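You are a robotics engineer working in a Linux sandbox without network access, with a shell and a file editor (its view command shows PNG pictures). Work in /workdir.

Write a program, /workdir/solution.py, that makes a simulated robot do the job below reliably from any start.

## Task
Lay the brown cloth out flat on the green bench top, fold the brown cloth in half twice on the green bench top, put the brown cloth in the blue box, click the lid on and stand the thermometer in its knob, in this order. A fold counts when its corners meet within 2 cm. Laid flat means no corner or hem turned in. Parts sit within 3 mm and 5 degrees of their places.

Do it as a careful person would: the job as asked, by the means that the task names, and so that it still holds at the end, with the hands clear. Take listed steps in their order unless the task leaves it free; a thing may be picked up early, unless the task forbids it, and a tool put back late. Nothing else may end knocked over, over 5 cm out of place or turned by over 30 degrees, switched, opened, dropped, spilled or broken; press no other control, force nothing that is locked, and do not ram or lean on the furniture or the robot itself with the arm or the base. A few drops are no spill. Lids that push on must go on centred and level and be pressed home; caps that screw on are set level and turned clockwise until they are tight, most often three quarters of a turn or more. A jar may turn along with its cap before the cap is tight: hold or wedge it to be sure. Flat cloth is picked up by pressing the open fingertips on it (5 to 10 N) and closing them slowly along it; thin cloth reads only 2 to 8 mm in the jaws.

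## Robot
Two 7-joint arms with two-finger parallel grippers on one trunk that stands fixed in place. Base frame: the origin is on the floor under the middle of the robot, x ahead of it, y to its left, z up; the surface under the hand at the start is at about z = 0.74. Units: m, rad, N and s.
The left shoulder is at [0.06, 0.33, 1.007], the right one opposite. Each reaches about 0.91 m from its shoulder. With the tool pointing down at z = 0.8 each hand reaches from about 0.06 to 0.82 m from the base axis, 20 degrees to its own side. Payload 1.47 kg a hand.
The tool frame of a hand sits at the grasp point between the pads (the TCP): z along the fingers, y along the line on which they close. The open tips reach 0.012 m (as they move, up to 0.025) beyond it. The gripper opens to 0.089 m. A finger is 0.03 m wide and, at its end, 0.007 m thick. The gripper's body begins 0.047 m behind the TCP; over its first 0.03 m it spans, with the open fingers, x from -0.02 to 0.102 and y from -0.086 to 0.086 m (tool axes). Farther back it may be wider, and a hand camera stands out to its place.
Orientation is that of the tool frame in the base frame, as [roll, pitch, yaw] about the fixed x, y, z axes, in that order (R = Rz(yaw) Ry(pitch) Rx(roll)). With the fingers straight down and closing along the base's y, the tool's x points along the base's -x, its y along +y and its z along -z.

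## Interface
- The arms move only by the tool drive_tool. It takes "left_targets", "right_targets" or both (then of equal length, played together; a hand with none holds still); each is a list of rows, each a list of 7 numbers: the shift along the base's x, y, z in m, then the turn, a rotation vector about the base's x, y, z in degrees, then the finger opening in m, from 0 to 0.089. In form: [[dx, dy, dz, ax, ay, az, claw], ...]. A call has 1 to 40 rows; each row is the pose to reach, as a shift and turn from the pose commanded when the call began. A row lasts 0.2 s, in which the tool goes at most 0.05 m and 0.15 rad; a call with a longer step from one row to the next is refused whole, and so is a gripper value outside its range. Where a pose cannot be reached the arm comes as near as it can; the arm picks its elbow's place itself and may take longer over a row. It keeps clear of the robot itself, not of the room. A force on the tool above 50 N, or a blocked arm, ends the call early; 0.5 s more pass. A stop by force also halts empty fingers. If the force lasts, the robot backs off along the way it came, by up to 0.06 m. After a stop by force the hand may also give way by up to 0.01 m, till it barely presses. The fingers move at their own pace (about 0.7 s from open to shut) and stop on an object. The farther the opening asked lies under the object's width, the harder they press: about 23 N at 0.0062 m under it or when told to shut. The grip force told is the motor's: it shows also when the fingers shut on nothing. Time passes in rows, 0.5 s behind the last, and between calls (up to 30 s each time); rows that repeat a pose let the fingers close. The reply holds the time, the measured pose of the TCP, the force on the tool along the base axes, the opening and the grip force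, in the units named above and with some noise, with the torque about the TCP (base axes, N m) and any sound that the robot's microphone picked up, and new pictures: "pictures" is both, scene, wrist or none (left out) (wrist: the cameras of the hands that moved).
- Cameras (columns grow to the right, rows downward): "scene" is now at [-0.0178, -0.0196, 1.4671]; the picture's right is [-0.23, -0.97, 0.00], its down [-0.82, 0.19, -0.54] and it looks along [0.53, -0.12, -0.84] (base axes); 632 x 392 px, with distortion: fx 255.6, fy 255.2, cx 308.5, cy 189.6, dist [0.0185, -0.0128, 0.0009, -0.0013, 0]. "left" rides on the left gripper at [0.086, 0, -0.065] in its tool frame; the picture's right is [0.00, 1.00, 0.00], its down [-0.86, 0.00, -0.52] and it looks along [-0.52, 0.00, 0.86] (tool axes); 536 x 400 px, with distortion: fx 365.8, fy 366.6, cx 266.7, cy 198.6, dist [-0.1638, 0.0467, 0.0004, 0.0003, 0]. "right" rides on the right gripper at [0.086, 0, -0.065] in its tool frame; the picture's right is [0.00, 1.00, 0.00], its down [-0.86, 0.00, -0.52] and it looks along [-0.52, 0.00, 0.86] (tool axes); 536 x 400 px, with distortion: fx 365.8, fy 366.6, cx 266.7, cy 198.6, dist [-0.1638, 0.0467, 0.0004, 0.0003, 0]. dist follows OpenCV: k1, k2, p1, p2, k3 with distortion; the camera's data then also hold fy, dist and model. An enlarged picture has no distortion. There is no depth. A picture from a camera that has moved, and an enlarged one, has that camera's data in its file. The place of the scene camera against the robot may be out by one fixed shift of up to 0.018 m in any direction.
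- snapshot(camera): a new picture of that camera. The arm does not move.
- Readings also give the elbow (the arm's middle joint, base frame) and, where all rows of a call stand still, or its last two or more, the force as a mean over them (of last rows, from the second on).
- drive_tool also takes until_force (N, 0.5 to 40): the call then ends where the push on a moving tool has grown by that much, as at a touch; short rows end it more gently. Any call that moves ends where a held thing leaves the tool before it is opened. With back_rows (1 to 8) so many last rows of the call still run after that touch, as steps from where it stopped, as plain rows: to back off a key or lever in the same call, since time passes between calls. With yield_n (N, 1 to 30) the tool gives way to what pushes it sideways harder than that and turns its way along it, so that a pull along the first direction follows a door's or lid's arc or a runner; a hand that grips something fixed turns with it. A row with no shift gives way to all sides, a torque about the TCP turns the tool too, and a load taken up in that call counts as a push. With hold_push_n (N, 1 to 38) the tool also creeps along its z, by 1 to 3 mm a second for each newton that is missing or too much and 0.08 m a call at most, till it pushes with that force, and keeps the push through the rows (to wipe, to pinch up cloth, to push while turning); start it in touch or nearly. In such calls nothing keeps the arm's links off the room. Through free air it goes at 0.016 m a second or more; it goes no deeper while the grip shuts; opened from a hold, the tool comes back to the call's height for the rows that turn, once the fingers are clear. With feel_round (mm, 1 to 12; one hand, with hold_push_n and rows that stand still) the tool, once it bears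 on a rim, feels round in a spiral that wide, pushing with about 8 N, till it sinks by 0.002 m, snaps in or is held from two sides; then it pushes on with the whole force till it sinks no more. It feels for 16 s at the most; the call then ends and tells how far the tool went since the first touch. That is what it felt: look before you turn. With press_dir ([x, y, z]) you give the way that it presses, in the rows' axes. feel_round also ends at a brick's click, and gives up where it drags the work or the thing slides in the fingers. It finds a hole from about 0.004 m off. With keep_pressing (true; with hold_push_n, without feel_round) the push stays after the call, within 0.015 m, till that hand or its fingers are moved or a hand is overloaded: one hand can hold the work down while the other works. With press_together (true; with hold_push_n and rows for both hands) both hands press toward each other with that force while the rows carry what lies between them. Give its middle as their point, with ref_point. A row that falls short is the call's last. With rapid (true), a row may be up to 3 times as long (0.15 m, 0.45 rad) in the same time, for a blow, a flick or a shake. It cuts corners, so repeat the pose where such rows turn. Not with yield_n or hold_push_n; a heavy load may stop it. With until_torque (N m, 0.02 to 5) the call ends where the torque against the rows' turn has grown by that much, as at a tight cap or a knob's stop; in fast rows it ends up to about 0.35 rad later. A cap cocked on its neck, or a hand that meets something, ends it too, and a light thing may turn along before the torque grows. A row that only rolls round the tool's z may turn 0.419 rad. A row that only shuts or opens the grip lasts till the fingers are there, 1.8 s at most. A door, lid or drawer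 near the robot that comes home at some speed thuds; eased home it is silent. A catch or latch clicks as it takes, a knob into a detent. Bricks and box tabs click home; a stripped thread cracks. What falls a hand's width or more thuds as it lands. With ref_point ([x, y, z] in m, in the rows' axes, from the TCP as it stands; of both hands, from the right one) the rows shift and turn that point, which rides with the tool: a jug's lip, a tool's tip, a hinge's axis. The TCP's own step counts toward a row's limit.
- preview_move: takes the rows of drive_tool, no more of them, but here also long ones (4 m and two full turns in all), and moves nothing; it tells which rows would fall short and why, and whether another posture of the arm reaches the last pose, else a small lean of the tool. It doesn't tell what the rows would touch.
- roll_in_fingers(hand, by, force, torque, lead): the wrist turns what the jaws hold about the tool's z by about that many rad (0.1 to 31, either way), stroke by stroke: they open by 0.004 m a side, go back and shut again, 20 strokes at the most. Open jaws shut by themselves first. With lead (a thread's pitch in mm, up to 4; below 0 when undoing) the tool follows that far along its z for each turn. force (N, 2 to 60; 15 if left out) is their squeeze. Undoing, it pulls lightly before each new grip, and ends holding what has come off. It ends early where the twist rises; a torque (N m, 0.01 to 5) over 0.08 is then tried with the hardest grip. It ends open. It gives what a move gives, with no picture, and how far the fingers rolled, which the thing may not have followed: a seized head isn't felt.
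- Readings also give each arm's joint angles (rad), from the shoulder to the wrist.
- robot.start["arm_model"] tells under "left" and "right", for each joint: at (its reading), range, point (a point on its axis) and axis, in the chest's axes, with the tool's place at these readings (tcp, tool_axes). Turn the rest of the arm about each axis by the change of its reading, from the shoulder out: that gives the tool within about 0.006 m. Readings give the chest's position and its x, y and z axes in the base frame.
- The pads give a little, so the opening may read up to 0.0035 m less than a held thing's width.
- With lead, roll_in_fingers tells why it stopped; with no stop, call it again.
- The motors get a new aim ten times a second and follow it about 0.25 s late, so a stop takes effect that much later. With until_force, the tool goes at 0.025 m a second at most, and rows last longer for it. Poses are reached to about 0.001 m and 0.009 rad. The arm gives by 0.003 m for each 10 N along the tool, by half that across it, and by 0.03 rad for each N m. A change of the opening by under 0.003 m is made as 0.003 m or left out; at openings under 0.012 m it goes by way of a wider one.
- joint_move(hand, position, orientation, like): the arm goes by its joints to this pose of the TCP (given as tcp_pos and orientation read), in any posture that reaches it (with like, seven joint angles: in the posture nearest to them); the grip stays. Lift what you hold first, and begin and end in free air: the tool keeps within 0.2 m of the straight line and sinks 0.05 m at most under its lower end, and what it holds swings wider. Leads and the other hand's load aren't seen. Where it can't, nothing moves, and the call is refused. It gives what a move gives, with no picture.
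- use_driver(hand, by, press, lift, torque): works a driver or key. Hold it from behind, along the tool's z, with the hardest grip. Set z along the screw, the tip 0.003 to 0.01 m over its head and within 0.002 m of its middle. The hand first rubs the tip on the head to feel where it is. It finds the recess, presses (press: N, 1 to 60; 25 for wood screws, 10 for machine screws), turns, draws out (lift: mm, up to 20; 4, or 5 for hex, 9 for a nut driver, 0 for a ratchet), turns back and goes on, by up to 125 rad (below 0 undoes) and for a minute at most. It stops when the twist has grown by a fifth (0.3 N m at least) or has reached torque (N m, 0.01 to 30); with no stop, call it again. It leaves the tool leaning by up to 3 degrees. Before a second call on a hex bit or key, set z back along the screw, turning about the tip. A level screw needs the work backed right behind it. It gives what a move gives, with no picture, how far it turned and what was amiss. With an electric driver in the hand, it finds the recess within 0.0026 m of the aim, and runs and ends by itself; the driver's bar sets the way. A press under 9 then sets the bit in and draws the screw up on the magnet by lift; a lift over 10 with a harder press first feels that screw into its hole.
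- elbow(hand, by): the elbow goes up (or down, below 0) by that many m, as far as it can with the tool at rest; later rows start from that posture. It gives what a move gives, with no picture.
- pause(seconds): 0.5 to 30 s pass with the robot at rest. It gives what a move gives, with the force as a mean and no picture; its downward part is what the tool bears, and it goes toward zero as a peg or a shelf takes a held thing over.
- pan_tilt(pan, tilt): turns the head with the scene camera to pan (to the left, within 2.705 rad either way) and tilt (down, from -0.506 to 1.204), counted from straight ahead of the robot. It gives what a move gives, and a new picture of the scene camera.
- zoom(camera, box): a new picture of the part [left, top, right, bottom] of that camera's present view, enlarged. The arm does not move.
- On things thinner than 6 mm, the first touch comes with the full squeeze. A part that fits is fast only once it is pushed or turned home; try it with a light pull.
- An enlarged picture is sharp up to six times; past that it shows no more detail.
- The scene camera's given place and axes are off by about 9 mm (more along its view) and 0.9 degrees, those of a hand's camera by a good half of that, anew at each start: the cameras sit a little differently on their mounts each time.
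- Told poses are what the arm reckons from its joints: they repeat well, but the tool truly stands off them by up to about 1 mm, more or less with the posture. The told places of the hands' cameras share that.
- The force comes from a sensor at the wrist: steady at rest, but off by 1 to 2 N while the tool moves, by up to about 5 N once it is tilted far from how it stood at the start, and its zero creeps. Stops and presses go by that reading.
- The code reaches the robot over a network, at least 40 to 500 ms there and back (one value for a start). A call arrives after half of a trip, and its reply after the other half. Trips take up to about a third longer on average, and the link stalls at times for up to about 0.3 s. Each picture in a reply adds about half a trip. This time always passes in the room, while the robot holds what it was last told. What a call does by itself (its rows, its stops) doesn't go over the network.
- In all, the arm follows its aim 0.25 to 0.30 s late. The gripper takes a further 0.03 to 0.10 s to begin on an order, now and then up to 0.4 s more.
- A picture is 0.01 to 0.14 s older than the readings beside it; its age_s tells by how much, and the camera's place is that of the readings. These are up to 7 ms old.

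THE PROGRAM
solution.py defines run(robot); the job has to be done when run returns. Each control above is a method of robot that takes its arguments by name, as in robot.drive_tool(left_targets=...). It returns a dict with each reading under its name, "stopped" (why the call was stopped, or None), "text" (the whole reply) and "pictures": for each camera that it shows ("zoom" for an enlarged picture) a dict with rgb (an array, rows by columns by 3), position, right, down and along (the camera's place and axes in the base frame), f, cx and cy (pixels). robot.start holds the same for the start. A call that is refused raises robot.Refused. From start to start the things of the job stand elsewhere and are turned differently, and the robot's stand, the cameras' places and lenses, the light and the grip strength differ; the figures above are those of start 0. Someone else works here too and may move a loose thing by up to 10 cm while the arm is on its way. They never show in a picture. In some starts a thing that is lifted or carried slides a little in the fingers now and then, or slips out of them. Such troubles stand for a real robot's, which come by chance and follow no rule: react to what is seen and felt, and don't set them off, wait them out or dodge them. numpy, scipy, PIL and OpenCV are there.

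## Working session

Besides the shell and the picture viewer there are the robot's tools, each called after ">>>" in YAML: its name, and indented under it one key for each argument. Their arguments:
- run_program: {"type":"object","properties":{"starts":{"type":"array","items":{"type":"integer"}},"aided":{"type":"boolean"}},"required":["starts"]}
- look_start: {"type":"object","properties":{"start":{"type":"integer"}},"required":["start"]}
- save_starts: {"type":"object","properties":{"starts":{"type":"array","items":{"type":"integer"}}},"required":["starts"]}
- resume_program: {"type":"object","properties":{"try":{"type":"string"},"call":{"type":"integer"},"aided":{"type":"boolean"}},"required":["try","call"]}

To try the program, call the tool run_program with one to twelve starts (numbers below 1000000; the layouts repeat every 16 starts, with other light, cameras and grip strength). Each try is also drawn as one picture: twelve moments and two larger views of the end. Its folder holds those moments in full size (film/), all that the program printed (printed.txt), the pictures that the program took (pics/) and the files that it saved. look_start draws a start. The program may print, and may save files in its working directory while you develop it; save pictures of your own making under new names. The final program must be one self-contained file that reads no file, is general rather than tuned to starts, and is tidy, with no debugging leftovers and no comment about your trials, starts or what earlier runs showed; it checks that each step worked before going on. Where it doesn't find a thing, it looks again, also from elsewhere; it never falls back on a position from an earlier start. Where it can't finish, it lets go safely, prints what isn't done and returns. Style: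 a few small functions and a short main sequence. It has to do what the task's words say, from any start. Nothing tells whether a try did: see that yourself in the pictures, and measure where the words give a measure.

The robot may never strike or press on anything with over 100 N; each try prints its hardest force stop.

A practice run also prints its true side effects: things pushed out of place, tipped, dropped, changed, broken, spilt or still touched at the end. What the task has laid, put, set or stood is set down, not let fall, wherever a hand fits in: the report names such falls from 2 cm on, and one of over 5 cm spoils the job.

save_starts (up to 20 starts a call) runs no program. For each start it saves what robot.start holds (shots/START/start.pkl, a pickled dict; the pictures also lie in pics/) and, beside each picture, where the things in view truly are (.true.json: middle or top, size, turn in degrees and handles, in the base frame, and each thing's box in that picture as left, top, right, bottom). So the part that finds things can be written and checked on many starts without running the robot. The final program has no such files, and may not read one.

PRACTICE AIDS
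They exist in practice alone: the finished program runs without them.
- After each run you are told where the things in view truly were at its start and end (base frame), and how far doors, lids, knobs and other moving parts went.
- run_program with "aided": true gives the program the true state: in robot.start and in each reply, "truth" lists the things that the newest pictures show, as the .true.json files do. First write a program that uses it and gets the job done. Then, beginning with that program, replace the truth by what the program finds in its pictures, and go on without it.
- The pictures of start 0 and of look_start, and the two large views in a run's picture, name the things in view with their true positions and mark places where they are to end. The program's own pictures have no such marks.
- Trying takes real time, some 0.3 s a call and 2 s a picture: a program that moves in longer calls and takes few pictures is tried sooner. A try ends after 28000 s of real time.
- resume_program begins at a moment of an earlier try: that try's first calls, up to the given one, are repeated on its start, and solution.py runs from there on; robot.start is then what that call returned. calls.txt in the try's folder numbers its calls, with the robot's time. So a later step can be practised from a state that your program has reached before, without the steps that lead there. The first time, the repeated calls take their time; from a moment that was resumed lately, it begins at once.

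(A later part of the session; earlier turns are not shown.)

View /workdir/pics/a.png

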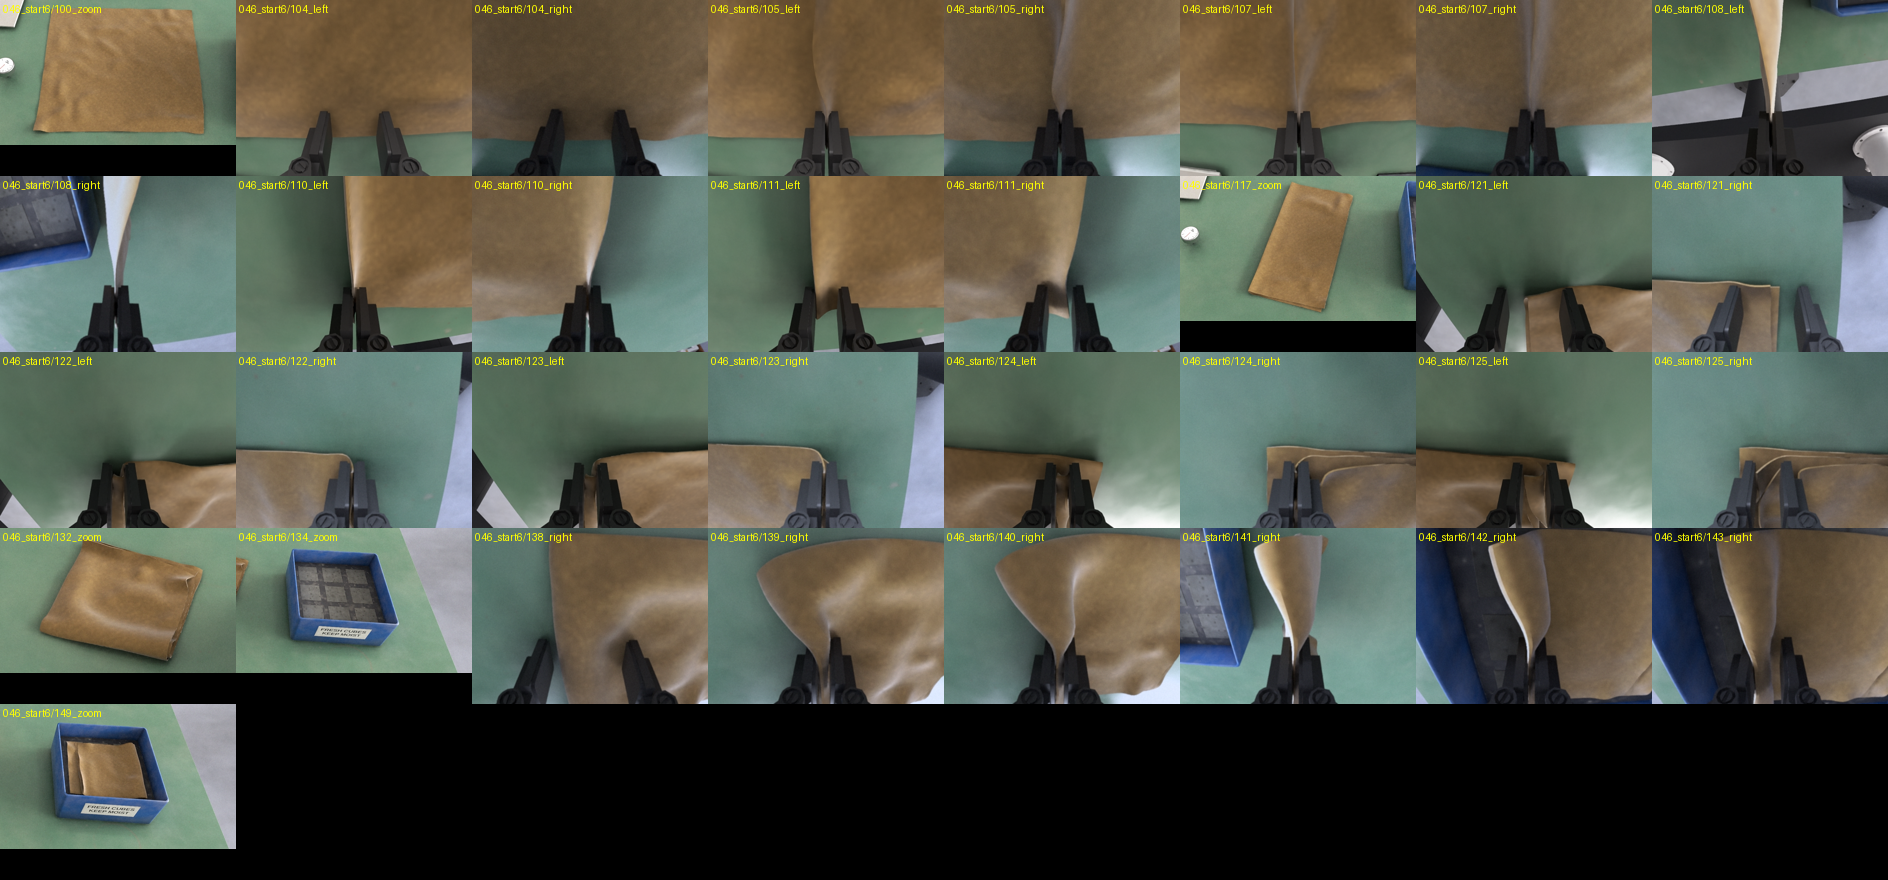

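```bash
cd /workdir && cat mk.sh ex.sh && wc -l dev/*.py && cat dev/core.py
```

```text
#!/bin/bash
# mk.sh main [run-with-state]
cd /workdir; cat dev/core.py dev/dbg.py dev/vision.py dev/outline.py dev/survey.py dev/cloth.py dev/fold.py dev/lid.py dev/thermo.py dev/job.py dev/$1.py > solution.py
if [ -n "$2" ]; then python3 - "$2" <<'P'
import sys
st=[l[6:].strip() for l in open(f'/workdir/runs/{sys.argv[1]}/log.txt') if l.startswith('STATE')][-1]
s=open('/workdir/solution.py').read().replace('__S__',st); open('/workdir/solution.py','w').write(s)
P
fi
python3 -c "import solution"; date
#!/bin/bash
# ex.sh main staterun 'dict'
cd /workdir; sed "s/__P__/dict($3)/" dev/$1.py > dev/_e.py; ./mk.sh _e $2
     6 dev/_e.py
   412 dev/cloth.py
   139 dev/cloth_old.py
   191 dev/core.py
    45 dev/dbg.py
    25 dev/e1.py
    12 dev/e10.py
     9 dev/e11.py
    23 dev/e12.py
    26 dev/e13.py
    36 dev/e14.py
     6 dev/e15.py
    11 dev/e16.py
    24 dev/e17.py
    26 dev/e18.py
    30 dev/e2.py
    22 dev/e3.py
    33 dev/e4.py
    23 dev/e5.py
    27 dev/e6.py
    27 dev/e7.py
    20 dev/e8.py
    40 dev/e9.py
    62 dev/fold.py
   142 dev/job.py
    33 dev/kin.py
    67 dev/lib0.py
   141 dev/lid.py
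    11 dev/m1.py
    11 dev/m2.py
    12 dev/m3.py
    18 dev/off.py
   102 dev/outline.py
   142 dev/survey.py
    29 dev/t_cal.py
    30 dev/t_cal2.py
    13 dev/t_tips.py
   167 dev/thermo.py
   145 dev/vision.py
    17 dev/x1.py
  2355 total
import contextlib
import itertools
import re
import cv2
import numpy as np
from types import SimpleNamespace
from scipy.ndimage import gaussian_filter1d, maximum_filter1d
from scipy.optimize import least_squares
from scipy.spatial.transform import Rotation as Rot

BENCH = 0.74
SIDE = {"left": 1, "right": -1}          # the sign of y on each hand's own side
SHOULDER = {hand: np.array([0.06, 0.33 * sign]) for hand, sign in SIDE.items()}
OPEN = 0.089
UP = np.array([0, 0, 1.0])
HOME_JOINTS = [0.6, -0.75, -0.6, 2.15, -0.4, 1.6, -1.5]
DOWN = Rot.from_euler("xyz", [np.pi, 0, np.pi])


class Failed(Exception):
    """A step could not be done."""


def unit(v):
    return np.asarray(v, float) / np.linalg.norm(v)


def heading(v):
    return np.degrees(np.arctan2(v[1], v[0]))


def direction(angle):
    return np.array([np.cos(np.radians(angle)), np.sin(np.radians(angle))])


def across(v):
    return np.array([-v[1], v[0]])


def wrapped(angle, period=360):
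    return (angle + period / 2) % period - period / 2


def at(xy, z):
    return np.array([xy[0], xy[1], z], float)


# ------------------------------------------------------------------ motion

class Pose:
    """A hand's place, yaw (0: camera toward the robot), lean of the fingers (degrees along x, y) and opening."""

    def __init__(self, pos, yaw, lean=(0, 0), grip=OPEN):
        self.pos, self.yaw, self.lean, self.grip = np.array(pos, float), yaw, np.array(lean, float), grip

    def but(self, **changes):
        return Pose(**{**vars(self), **changes})

    def moved(self, shift, **changes):
        return self.but(pos=self.pos + shift, **changes)

    def toward(self, other, part):
        return Pose(**{k: v + part * (vars(other)[k] - v) for k, v in vars(self).items()})

    @property
    def rot(self):
        swing = Rot.from_rotvec([self.lean[1], -self.lean[0], 0], degrees=True)
        return swing * Rot.from_euler("z", self.yaw, degrees=True) * DOWN

    def point(self, local):
        """Where a point given in the tool's axes is."""
        return self.pos + self.rot.apply(local)

    def placing(self, local, goal):
        """This pose shifted so that a point given in the tool's axes is at the goal."""
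        return self.moved(goal - self.point(local))


def leaning(point, yaw, lean, grip, depth):
    """The pose with this point so far beyond the TCP, the fingers leaning by so much toward the camera's side."""
    return Pose(point, yaw, lean * direction(yaw + 180), grip).placing([0, 0, depth], point)


def wrist_yaw(hand, yaw):
    """The same yaw, within the range through which this wrist turns freely."""
    middle = 150 * SIDE[hand]
    return wrapped(yaw - middle) + middle


def pose_of(hand, pos, rot, grip=OPEN):
    z = rot.apply([0, 0, 1])
    lean = z[:2] / max(np.linalg.norm(z[:2]), 1e-9) * np.degrees(np.arctan2(np.linalg.norm(z[:2]), -z[2]))
    twist = Pose(pos, 0, lean).rot.inv() * rot
    return Pose(pos, wrist_yaw(hand, -np.degrees(twist.as_rotvec()[2])), lean, grip)


class Rig:
    """Moves the hands through absolute poses, takes pictures and keeps the newest readings."""

    def __init__(self, robot):
        self.robot, self.last, self.sounds = robot, robot.start, []
        self.grip = {hand: OPEN for hand in SIDE}
        self.mounts = {camera: np.zeros(6) for camera in ("left", "right", "scene")}

    def call(self, name, **args):
        self.last = {**self.last, **getattr(self.robot, name)(**args)}
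        self.sounds += [line for line in self.last["text"].splitlines() if line.startswith("heard")]
        dbg_call(self, name, args)  #DBG
        return self.last

    def pose(self, hand):
        rot = Rot.from_euler("xyz", self.last[hand + "_orientation"])
        return pose_of(hand, self.last[hand + "_tcp_pos"], rot, self.grip[hand])

    def force(self, hand):
        return np.array(self.last[hand + "_contact_force"], float)

    def width(self, hand):
        return self.last[hand + "_grip_width"]

    def steps(self, paths, step, turn):
        """Cuts equally long lists of poses, one for each hand, into short steps; the present poses come first."""
        paths = {h: [self.pose(h)] + (p if isinstance(p, list) else [p]) for h, p in paths.items()}
        steps = [{h: p[0] for h, p in paths.items()}]
        for k in range(1, len(next(iter(paths.values())))):
            legs = {h: (p[k - 1], p[k]) for h, p in paths.items()}
            count = int(max(1 + max(np.linalg.norm(b.pos - a.pos) / step,
                                    np.radians(abs(b.yaw - a.yaw) + np.linalg.norm(b.lean - a.lean)) / turn)
                            for a, b in legs.values()))
            steps += [{h: a.toward(b, (i + 1) / count) for h, (a, b) in legs.items()} for i in range(count)]
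        return steps

    def targets(self, steps):
        return {h + "_targets": [self.row(origin, s[h]) for s in steps[1:]] for h, origin in steps[0].items()}

    def move(self, paths, step=0.04, turn=0.14, rest=0, **options):
        """Moves the hands through their poses; gives the reason if it is stopped."""
        steps = self.steps(paths, step, turn)
        steps += steps[-1:] * rest
        for first in range(0, len(steps) - 1, 40):
            part = steps[first:first + 41]
            self.grip.update({h: p.grip for h, p in part[-1].items()})
            if self.call("drive_tool", **self.targets(part), **options)["stopped"]:
                break
        return self.last["stopped"]

    def reaches(self, paths):
        """Whether the arms could follow these paths."""
        text = self.robot.preview_move(**self.targets(self.steps(paths, 0.15, 0.8)))["text"]
        dbg("   PREVIEW", text[:300].replace("\n", " "))  #DBG
        return all(float(short) < 0.004 for short in re.findall(r"short by ([\d.]+) m", text))

    @staticmethod
    def row(origin, pose):
        turn = (pose.rot * origin.rot.inv()).as_rotvec(degrees=True)
        return [float(v) for v in (*(pose.pos - origin.pos), *turn, np.clip(pose.grip, 0, OPEN))]

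    def home(self, hand):
        return Pose([0.35, 0.44 * SIDE[hand], 1.1], 90 * SIDE[hand])

    def reset_posture(self, hand):
        goal = self.home(hand)
        self.call("joint_move", hand=hand, position=goal.pos.tolist(),
                  orientation=goal.rot.as_euler("xyz").tolist(), like=HOME_JOINTS)

    def look(self, camera):
        return View(self.call("snapshot", camera=camera)["pictures"][camera], camera, self.mounts[camera])

    def zoom(self, view, points):
        """An enlarged picture of the part of a present view that shows these points."""
        pixels, size = view.pixels(points), view.rgb.shape[1::-1]
        low, high = np.clip(pixels.min(0), 0, np.subtract(size, 40)), np.clip(pixels.max(0), 40, size)
        picture = self.call("zoom", camera=view.camera, box=[int(v) for v in (*low, *high)])["pictures"]["zoom"]
        return View(picture, view.camera, self.mounts[view.camera])

    def go(self, paths, **options):
        """A move that has to arrive."""
        if self.move(paths, **options):
            raise Failed("a move was cut short: " + self.last["stopped"])
        for hand, path in paths.items():
            if np.linalg.norm(self.pose(hand).pos - (path[-1] if isinstance(path, list) else path).pos) > 0.018:
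                raise Failed("the %s hand fell short of its aim" % hand)

    def park(self, *hands):
        """Raises the hands and takes them out of the scene camera's view, in their home posture."""
        now = {h: self.pose(h) for h in hands or SIDE}
        self.move({h: [p.but(pos=at(p.pos, max(p.pos[2], 0.93))), self.home(h)] for h, p in now.items()}, step=0.048)
        for hand in now:
            if np.abs(np.subtract(self.last[hand + "_joint angles"], HOME_JOINTS)).max() > 0.6:
                self.reset_posture(hand)
```

```bash
cd /workdir && cat dev/cloth.py
```

```text
# ------------------------------------------------------------------ handling the cloth

CLOTH = 0.32
TIP = 0.025            # how far nearly shut fingertips reach beyond the TCP
HEAP = 0.55 * CLOTH ** 2    # under this area the cloth is a heap


def see_cloth(rig, world):
    """The cloth's shape in an enlarged scene picture."""
    scene = rig.look("scene")
    found = blobs(scene.mask("brown") & grown(scene.region([at(p, BENCH) for p in world.bench]), 8), 100)
    if not found:
        raise Failed("the cloth is not in view")
    points = scene.on_plane(found[0], BENCH)
    view = rig.zoom(scene, [at(p, BENCH) for d in range(0, 360, 90) for p in points + 0.025 * direction(d)])
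    cloth = shape_of(view, cloth_outline(view))
    dbg_cloth(); dbg_save("cloth", (view, cloth.line, TRUTH.get("brown cloth")))  #DBG
    dbg("   SEEN sides", cloth.sides, "blunt %.4f dent %.4f bulge %.4f area %.3f" % (cloth.blunt, cloth.dent, cloth.bulge, cloth.area / CLOTH ** 2))  #DBG
    return cloth


def footprint(pose):
    """The hand and its camera, seen from above, as points round their outline."""
    half = 0.048 + pose.grip / 2
    shape = [(-0.04, -0.03), (-0.02, -half), (0.02, -half), (0.112, -0.025), (0.112, 0.025), (0.02, half),
             (-0.02, half), (-0.04, 0.03)]
    return pose.rot.apply([(x, y, -0.07) for x, y in shape])[:, :2] + pose.pos[:2]


def nip(point, closing, jaw=0.036, turn=0.0, slide=(0, 0), again=(0, 0), plies=2):
    """A pinch: where, along which line and how wide; how the hand is to turn later, slides as it shuts and shifts
    for another try; and how many plies it has to catch."""
    return SimpleNamespace(point=point, closing=closing, jaw=jaw, turn=turn, slide=np.array(slide, float),
                           again=np.array(again, float), plies=plies, aside=np.zeros(2), pose=None)


def waiting(pose, lean):
    """The pose in which a hand that has pinched leans out of the other one's way."""
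    return pose.but(lean=lean, grip=0.0).placing([0, 0, TIP], pose.point([0, 0, TIP]) + 0.025 * UP) if lean.any() else pose


def aim(world, nips):
    """Gives each pinch its pose, turned off its line no more than clearance needs; returns a cost."""
    box = solid("box", world.box)
    options = []
    for hand, n in nips.items():
        options.append([])
        for off, flip in itertools.product((0, 15, -15, 30, -30, 45, -45, 90), (90, -90)):
            pose = Pose(at(n.point, BENCH + TIP), wrist_yaw(hand, heading(n.closing) + flip + off), grip=n.jaw)
            twist = max(abs(yaw - 150 * SIDE[hand]) for yaw in (pose.yaw, pose.yaw + n.turn))
            cost = abs(off) / 45 + abs(pose.yaw + n.turn - 90 * SIDE[hand]) / 400 + max(0, twist - 160) / 5
            room = min(gap(footprint(p), box) for p in (pose, waiting(pose, n.aside)))
            options[-1].append((cost + 200 * max(0, 0.012 - room), pose, footprint(waiting(pose, n.aside))))

    def total(choice):
        near = gap(choice[0][2], choice[1][2]) if len(choice) > 1 else 1
        return sum(c[0] for c in choice) + 200 * max(0, 0.012 - near)

    best = min(itertools.product(*options), key=total)
    for n, (_, pose, _) in zip(nips.values(), best):
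        n.pose = pose
    return total(best)


def press(rig, strokes, force):
    """Keeps the fingertips pressed down while each hand goes through its (x shift, y shift, opening) rows."""
    rig.call("drive_tool", hold_push_n=force, press_dir=[0, 0, -1],
             pictures="wrist" if P.get("pics") else "none",  #DBG
             **{h + "_targets": [[float(x), float(y), 0, 0, 0, 0, float(g)] for x, y, g in rows]
                for h, rows in strokes.items()})
    rig.grip.update({h: rows[-1][2] for h, rows in strokes.items()})


def holds(rig, hand, plies=1):
    return rig.width(hand) > 0.00082 * plies


def above(hand, pose):
    """The pose from which the hand comes down to this one."""
    pos = at(pose.pos, 0.92)
    return pose.but(pos=pos, lean=max(pose.lean, reach_lean(hand, pos), key=np.linalg.norm))


def hover(rig, nips, cloth=None):
    """Brings the hands over their pinches; makes sure that the cloth, if given, still lies as it was seen."""
    rig.go({h: [above(h, n.pose), n.pose.moved([0, 0, 0.04])] for h, n in nips.items()})
    if cloth:
        scene = rig.look("scene")
        known = grown(scene.region([at(p, BENCH) for p in cloth.line]), 3)
        near = scene.region(slab(np.r_[cloth.line.mean(0), 0], CLOTH + 0.15, BENCH))
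        stray = grown(scene.mask("brown") & near & ~known, -1).sum()
        dbg("   stray", stray); dbg_cloth("hover")  #DBG
        if stray > 40:
            raise Failed("the cloth has been moved")


def pinch(rig, nips, tries=3):
    """Presses the open fingertips on the cloth, closes them along it and lifts; tries again where too little stays."""
    grips = {h: (n.pose, n.slide) for h, n in nips.items()}
    for force in (8, 10, 10)[:tries]:
        rig.go({h: [pose.moved(dz * UP) for dz in (0.025, 0.005)] for h, (pose, _) in grips.items()}, step=0.012)
        press(rig, {h: [(0, 0, pose.grip)] * 7 for h, (pose, _) in grips.items()}, force)
        count = 12 if any(slide.any() for _, slide in grips.values()) else 7
        press(rig, {h: [(*(k * slide), (1 - k) * pose.grip) for k in np.r_[1:count + 1, count] / count]
                    for h, (pose, slide) in grips.items()}, force)
        rig.move({h: rig.pose(h).moved(0.02 * UP) for h in grips}, step=0.012, rest=1,
                 pictures="wrist" if P.get("pics") else "none",  #DBG
                 )
        grips = {h: (pose.moved(at(slide + nips[h].again, 0), grip=pose.grip + 0.006), np.zeros(2))
                 for h, (pose, slide) in grips.items() if not holds(rig, h, nips[h].plies)}
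        if not grips:
            return
    raise Failed("the fingers do not catch the cloth")


class Hang:
    """The cloth hanging from the hands that have pinched it; it is moved by the middle between their fingertips."""

    def __init__(self, rig, nips, turn=0.0, lean_apart=True):
        self.rig, self.nips, self.turn, self.lean_apart = rig, nips, turn, lean_apart and len(nips) > 1
        self.yaws = {h: rig.pose(h).yaw for h in nips}
        self.middle = np.mean(self.tips(), axis=0)
        self.sides = {h: heading(tip - self.middle) for h, tip in zip(nips, self.tips())}
        self.half = np.linalg.norm(self.tips()[0] - self.middle) - 0.002

    def tips(self):
        return [self.rig.pose(h).point([0, 0, TIP])[:2] for h in self.nips]

    def poses(self, xy, z, part=1.0, slack=0.0):
        """The hands' poses with this part of the turn made; where they are close, they lean apart."""
        poses, apart = {}, np.clip(500 * (0.09 - self.half), 0, 20) * self.lean_apart
        for hand, n in self.nips.items():
            side = direction(self.sides[hand] + part * self.turn)
            tip = at(xy + (self.half - slack) * side, z)
            lean = reach_lean(hand, tip + [0, 0, TIP]) - apart * side
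            poses[hand] = Pose(tip, self.yaws[hand] + part * n.turn, lean, 0.0).placing([0, 0, TIP], tip)
        return poses

    def through(self, *steps, **options):
        """Moves through these steps, and makes sure that every hand still holds the cloth."""
        poses = [self.poses(*step) for step in steps]
        self.rig.go({h: [p[h] for p in poses] for h in self.nips}, **options,
                    pictures="both" if P.get("pics") else "none",  #DBG
                    )
        if not all(holds(self.rig, h) for h in self.nips):
            raise Failed("the cloth has slipped out of the fingers")

    def lift(self, goal, z):
        """Lifts straight up at first, then goes on toward the goal while it turns; far out the hands leave slack."""
        low, slack = min(z - 0.04, BENCH + 0.14), np.clip(self.half - 0.1, 0, 0.012) * (z > BENCH + 0.25)
        self.through(*[(self.middle + k * (goal - self.middle), low + min(1, 1.5 * k) * (z - low), k, k * slack)
                       for k in (0, 0.25, 0.5, 0.75, 1)], step=0.025, rest=2)

    def tauten(self, xy, z, widest, part=1.0):
        """Draws the hands apart till the cloth between them is taut."""
        self.half = max(widest, self.half + 0.006)
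        self.rig.move(self.poses(xy, z, part), step=0.005, until_force=2.5)
        self.half = np.linalg.norm(np.subtract(*self.tips())) / 2 - 0.002
        dbg("half", self.half)  #DBG

    def lay(self, start, end, length, height):
        """Sweeps the lower edge onto the bench at `start`, so that it trails, and lays the rest down toward `end`."""
        way, drag = unit(end - start), np.linalg.norm(end - start) - length
        sweep = min(0.035, drag / 2)
        self.through((start + way * 0.005, BENCH + length + 0.003), (start + way * 2.4 * sweep, BENCH + length - sweep),
                     (end - way * 0.035, BENCH + height + 0.015), (end, BENCH + height), step=0.02)


def hang_and_lay(rig, nips, turn, end, way, length, drag, widest, height):
    """Lifts the pinched cloth till it hangs, turns it, and lays it along `way` with the held edge ending at `end`."""
    hang, top = Hang(rig, nips, turn), BENCH + length + 0.035
    while drag > 0.03 and any(stretch_of(h, p.pos) > 0.755 for h, p in hang.poses(end - way * (length + drag), top).items()):
        drag -= 0.01
    start = end - way * (length + drag)
    if hang.half < 0.09:
        hang.through((hang.middle, BENCH + 0.12, 0), step=0.025, rest=2)
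        hang.tauten(hang.middle, BENCH + 0.12, 0.095, 0)
    hang.lift(start, top)
    hang.tauten(start, top, widest)
    if P.get("hang"): rig.zoom(rig.look("scene"), [at(start + [dx, dy], z) for dx in (-0.05, 0.05) for dy in (-0.2, 0.2) for z in (BENCH, top + 0.03)]); dbg_cloth()  #DBG
    hang.lay(start, end, length, height)


def smooth_out(rig, nips):
    """Undoes the pinches, drawing the cloth outward; only on a free corner do the fingers press, lest they crease it."""
    down = {h: rig.pose(h).but(pos=at(rig.pose(h).pos, BENCH + TIP + (0 if n.free and not holds(rig, h, 4) else 0.012)))
            for h, n in nips.items()}
    outward = {h: -Rot.from_euler("z", n.turn, degrees=True).apply(at(n.inward * (n.jaw / 2 + 0.002), 0)) for h, n in nips.items()}
    rig.go({h: [down[h]] + [down[h].moved(k * outward[h], grip=min(1, 0.2 + k) * n.jaw) for k in np.arange(1, 7) / 6]
            for h, n in nips.items()}, step=0.006, rest=1)
    dbg("   smooth", [rig.force(h)[2] for h in nips])  #DBG
    rig.go({h: rig.pose(h).moved(0.06 * UP) for h in nips}, step=0.02)


def slip_off(rig, shifts):
    """Opens the fingers a little and draws them off the standing crease, so that it falls their way."""
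    poses = {h: rig.pose(h).but(grip=0.018) for h in shifts}
    rig.go(poses, rest=2,
           pictures="wrist" if P.get("pics") else "none",  #DBG
           )
    rig.move({h: [p.moved(at(shifts[h], 0.004)), p.moved(at(shifts[h], 0.05))] for h, p in poses.items()}, step=0.012)


# ------------------------------------------------------------------ spreading and folding

def corner_nip(tip, hem, slide):
    """A pinch on the diagonal of a free corner."""
    inward = unit(tip.ahead + tip.behind)
    n = nip(tip.pos + P["diag"] * inward, across(inward), P["jaw"], slide=slide * P["jaw"] / 2 * inward, again=0.004 * inward)
    n.hem, n.inward, n.free = hem, inward, True
    return n


def hem_nip(edge, hem, inward, slide):
    """A pinch just inside a hem, closing along it."""
    n = nip(edge + 0.014 * inward, hem, 0.04, slide=slide * 0.012 * hem, again=0.012 * inward)
    n.hem, n.inward, n.free = hem, hem, False
    return n


def heap_ends(cloth):
    """Pairs of pinches at tips of a heap, each with how unlike the two ends of one hem they look."""
    line, hull = cloth.line, cv2.convexHull(np.float32(cloth.line))

    def end(tip, sense):
        if tip.doubt < 1 and abs(tip.ahead @ tip.behind) < 0.45:
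            return corner_nip(tip, tip.ahead if sense > 0 else tip.behind, False)
        before, edge, after = (line[(tip.index + sense * k) % len(line)] for k in (10, 20, 30))
        return hem_nip(edge, unit(after - before), sense * across(unit(after - before)), False)

    for a, b in itertools.permutations(cloth.tips, 2):
        between = np.arange(a.index, a.index + (b.index - a.index) % len(line)) % len(line)
        notch = max(cv2.pointPolygonTest(hull, (float(x), float(y)), True) for x, y in line[between])
        if len(between) * SPACING < 0.45:
            yield (min(a.doubt, 1.8) + min(b.doubt, 1.8) + 8 * abs(len(between) * SPACING - 0.29) + 60 * notch
                   + 6 * cloth.rough[between].mean(), end(a, 1), end(b, -1))


def square_ends(cloth):
    """Pairs of pinches on each side of a spread cloth, with a cost: a sound hem opposite a tucked one costs least."""
    square, runs = square_round(cloth), np.arange(0, FULL, 0.005)

    def nearest(corner, hem):
        distances = np.linalg.norm((corner + runs[:, None] * hem)[:, None] - cloth.line, axis=2)
        return distances.min(1), distances.argmin(1)

    def end(corner, hem, inward):
        for tip in cloth.tips:
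            if np.linalg.norm(tip.pos - corner) < 0.016 and tip.doubt < 1.5 and unit(tip.ahead + tip.behind) @ unit(hem + inward) > 0.95:
                return tip.doubt / 2, corner_nip(tip, hem, True)
        depth, index = nearest(corner, hem)
        costs = {k: 0.5 + 8 * runs[k] + 80 * depth[k - 7:k + 5].max() + 2 * cloth.rough[index[k - 6:k + 6]].mean() for k in range(7, 28)}
        k = min(costs, key=costs.get)
        return costs[k], hem_nip(cloth.line[index[k]], hem, inward, True)

    hems = [unit(square[k - 3] - square[k]) for k in range(4)]
    lacks = [min(nearest(corner, hem)[0].mean(), 0.03) for corner, hem in zip(square, hems)]
    for k, hem in enumerate(hems):
        (first, a), (second, b) = end(square[k], hem, across(hem)), end(square[k - 3], -hem, across(hem))
        yield first + second + 80 * (lacks[k] - lacks[k - 2]), a, b


def hem_plans(world, cloth):
    """Ways to take the cloth by both ends of one hem, as (cost, pinches, turn, way), the likeliest first."""
    pairs = [(cost + 4, a, b) for cost, a, b in heap_ends(cloth)] + (list(square_ends(cloth)) if cloth.area > HEAP else [])
    plans = []
    for cost, *ends in pairs:
        cost += sum(world.shun for n in ends for p in world.let_go if np.linalg.norm(n.point - p) < 0.05)
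        span = ends[0].point - ends[1].point
        if np.linalg.norm(span) < 0.09:
            continue
        for hands, way in ((("left", "right"), -1), (("right", "left"), 1)):
            nips = {h: SimpleNamespace(**vars(n)) for h, n in zip(hands, ends)}
            turn = wrapped(90 - heading(nips["left"].point - nips["right"].point))
            for h, n in nips.items():
                n.turn = turn + wrapped(-90 * SIDE[h] - heading(n.hem) - turn)
            if np.linalg.norm(span) < 0.175:
                nips["left"].aside = 25 * unit(nips["right"].point - nips["left"].point)
            reach = max(stretch_of(h, n.point) for h, n in nips.items())
            if abs(turn) < 115 and reach < 0.715:
                plans.append((cost + reach + abs(turn) / 300, nips, turn, np.array([way, 0.0])))
    plans = [(cost + aim(world, nips), nips, *rest) for cost, nips, *rest in sorted(plans, key=lambda p: p[0])[:6]]
    return sorted(plans, key=lambda p: p[0])


def trail_out(rig, world, hand):
    """Lets the cloth hang from this hand alone and draws it down across the work place."""
    other = "left" if hand == "right" else "right"
    rig.move({other: rig.pose(other).but(grip=0.03)}, rest=2)
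    rig.park(other)
    hang, half = Hang(rig, {hand: nip(None, None)}), np.array([0.15, 0.15 * SIDE[hand]])
    hang.through((hang.middle, max(rig.pose(hand).pos[2], BENCH + 0.2)), (world.middle + 0.5 * half, BENCH + 0.44),
                 (world.middle + 1.1 * half, BENCH + 0.41), (world.middle - half, BENCH + 0.015), step=0.03)
    slip_off(rig, {hand: -0.1 * half})


def fetch(rig, world, cloth):
    """Takes a cloth that offers no hem by one of its tips, by feel, and lays it out at the work place."""
    options = []
    for tip, hand in itertools.product(cloth.tips, SIDE):
        inward = unit(tip.ahead + tip.behind)
        nips = {hand: nip(tip.pos + 0.03 * inward, across(inward), 0.04, again=0.012 * inward)}
        options.append((aim(world, nips) + tip.doubt + 20 * max(0, stretch_of(hand, tip.pos) - 0.68), hand, nips[hand]))
    _, hand, n = min(options, key=lambda option: option[0])
    pose = n.pose.but(lean=reach_lean(hand, n.pose.pos)).placing([0, 0, TIP], at(n.point, BENCH))
    rig.go({hand: [above(hand, pose), pose.moved(0.11 * UP)]})
    rig.move({hand: pose}, step=0.01, until_force=4)
    n.pose = rig.pose(hand)
    pinch(rig, {hand: n})
    trail_out(rig, world, hand)


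def turns(nips):
    """The groups in which the hands pinch: together, or one after the other where they are close."""
    return [{hand: nips[hand]} for hand in SIDE] if nips["left"].aside.any() else [nips]


def can_pinch(rig, nips):
    paths = {hand: [rig.pose(hand)] for hand in nips}
    for group, (hand, n) in itertools.product(turns(nips), nips.items()):
        paths[hand] += [above(hand, n.pose), waiting(n.pose, n.aside)] if hand in group else paths[hand][-1:] * 2
    return rig.reaches({hand: path[1:] for hand, path in paths.items()})


def spread_once(rig, world, cloth):
    """Hangs the cloth from a hem and lays it out."""
    plans = hem_plans(world, cloth)
    dbg("plans", [(round(c, 2), n["left"].point, n["right"].point, int(t), w[0]) for c, n, t, w in plans[:3]])  #DBG
    for _, nips, turn, way in plans:
        if can_pinch(rig, nips):
            break
    else:
        return fetch(rig, world, cloth)
    dbg("   TAKE", {h: (n.point, n.jaw, int(n.turn)) for h, n in nips.items()}, way)  #DBG
    for group in turns(nips):
        hover(rig, group, cloth)
        pinch(rig, group)
        cloth = None
        if len(group) == 1 and "left" in group:
            rig.go({"left": waiting(rig.pose("left").moved(-0.015 * UP), nips["left"].aside)})
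    widest = 0.125 if all(n.free for n in nips.values()) else 0.14
    hang_and_lay(rig, nips, turn, world.middle + way * 0.125, way, 0.28, P["drag"], widest, height=0.012)
    smooth_out(rig, nips)


def room_for(world, cloth, way):
    """How far the cloth can go this way and stay on the bench, clear of the other things and within reach."""
    others = [(solid("box", world.box), 0.025), (solid("stand", world.stand), 0.008), (solid("lid", world.lid), 0.005),
              (rings(at(world.thermometer, 0), [(0, 0.03)]), 0.02)]

    def margins(shift):
        line, corners = cloth.line + shift, cloth.corners + shift
        return np.array([gap(line, other) - least for other, least in others]
                        + [inset(world, line).min() - 0.005, line[:, 0].min() - 0.25]
                        + [0.745 - min(stretch_of(hand, corner) for hand in SIDE) for corner in corners])

    least = np.minimum(margins(0), 0) - 0.002
    return next((run for run in np.arange(0, 0.16, 0.005) if (margins((run + 0.005) * way) < least).any()), 0.16)


def drag_shift(world, cloth):
    """The shift that leaves most of what is missing from the square trailing behind; None if there is none."""
    square = square_round(cloth)
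    rim = np.linspace(square, np.roll(square, -1, 0), 30, axis=1)
    lacks = np.array([[max(-inside(cloth, point) - 0.003, 0) for point in side] for side in rim])
    inward = np.array([across(unit(side[-1] - side[0])) for side in rim])
    options = []
    for way in direction(heading(inward[0]) + np.arange(0, 360, 45)).T:
        run = min(room_for(world, cloth, way), 0.05 + 3 * lacks[inward @ way > 0.5].max())
        undone = np.clip(run * (inward @ way)[:, None] / 2, -lacks, lacks)
        options.append(((undone * lacks).sum() * (run > 0.035), run * way))
    gain, shift = max(options, key=lambda option: option[0])
    dbg("   drag gain %.5f" % gain, shift, lacks.max(1))  #DBG
    return shift if gain > 5e-5 else None


def drag_out(rig, world, cloth):
    """Presses on the cloth's leading edge and slides it along the bench, so that what is tucked under rolls out."""
    shift = drag_shift(world, cloth)
    point = max((cloth.middle + run * unit(shift) for run in np.arange(0, 0.25, 0.003)),
                key=lambda p: (inside(cloth, p) > 0.018) * (p - cloth.middle) @ shift)
    hand = min(SIDE, key=lambda h: stretch_of(h, point + shift))
    nips = {hand: nip(point + shift, across(shift), 0.012)}
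    aim(world, nips)
    lean = max((reach_lean(hand, at(p, BENCH)) for p in (point, point + shift)), key=np.linalg.norm)
    nips[hand].pose = nips[hand].pose.but(lean=lean).placing([0, 0, TIP], at(point, BENCH + np.linalg.norm(lean) / 4000))
    hover(rig, nips, cloth)
    rig.go({hand: nips[hand].pose.moved(0.005 * UP)}, step=0.012)
    press(rig, {hand: [(*(k * shift), 0.012) for k in np.r_[[0] * 5, np.linspace(0, 1, 16), 1]]}, 5)


def brush_corners(rig, world, cloth):
    """At each blunt corner one finger holds the cloth down while the other, a little raised, strokes the tip outward."""
    for corner, blunt in zip(cloth.corners, cloth.blunts):
        if blunt > 0.0065:
            inward, stroke = unit(cloth.middle - corner), 2 * blunt + 0.03
            hand = min(SIDE, key=lambda h: stretch_of(h, corner))
            nips = {hand: nip(corner + (stroke - 0.008) * inward, inward, stroke)}
            aim(world, nips)
            pose = nips[hand].pose = nips[hand].pose.but(lean=-P["brush"] * inward, grip=0.012)
            hover(rig, nips)
            rig.go({hand: pose.moved(0.005 * UP)}, step=0.012)
            press(rig, {hand: [(*(-inward * (jaw - 0.012) / 2), jaw) for jaw in [0.012] * 6 + [*np.linspace(0.012, stroke, 14)]]}, 5)
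            rig.park(hand)


def side_middles(cloth, toward):
    """The middles of the cloth's side that faces this way, and of the opposite one."""
    middles = (cloth.corners + np.roll(cloth.corners, -1, 0)) / 2
    first = np.argmax((middles - cloth.middle) @ toward / np.linalg.norm(middles - cloth.middle, axis=1))
    return middles[first], middles[first - 2]
```

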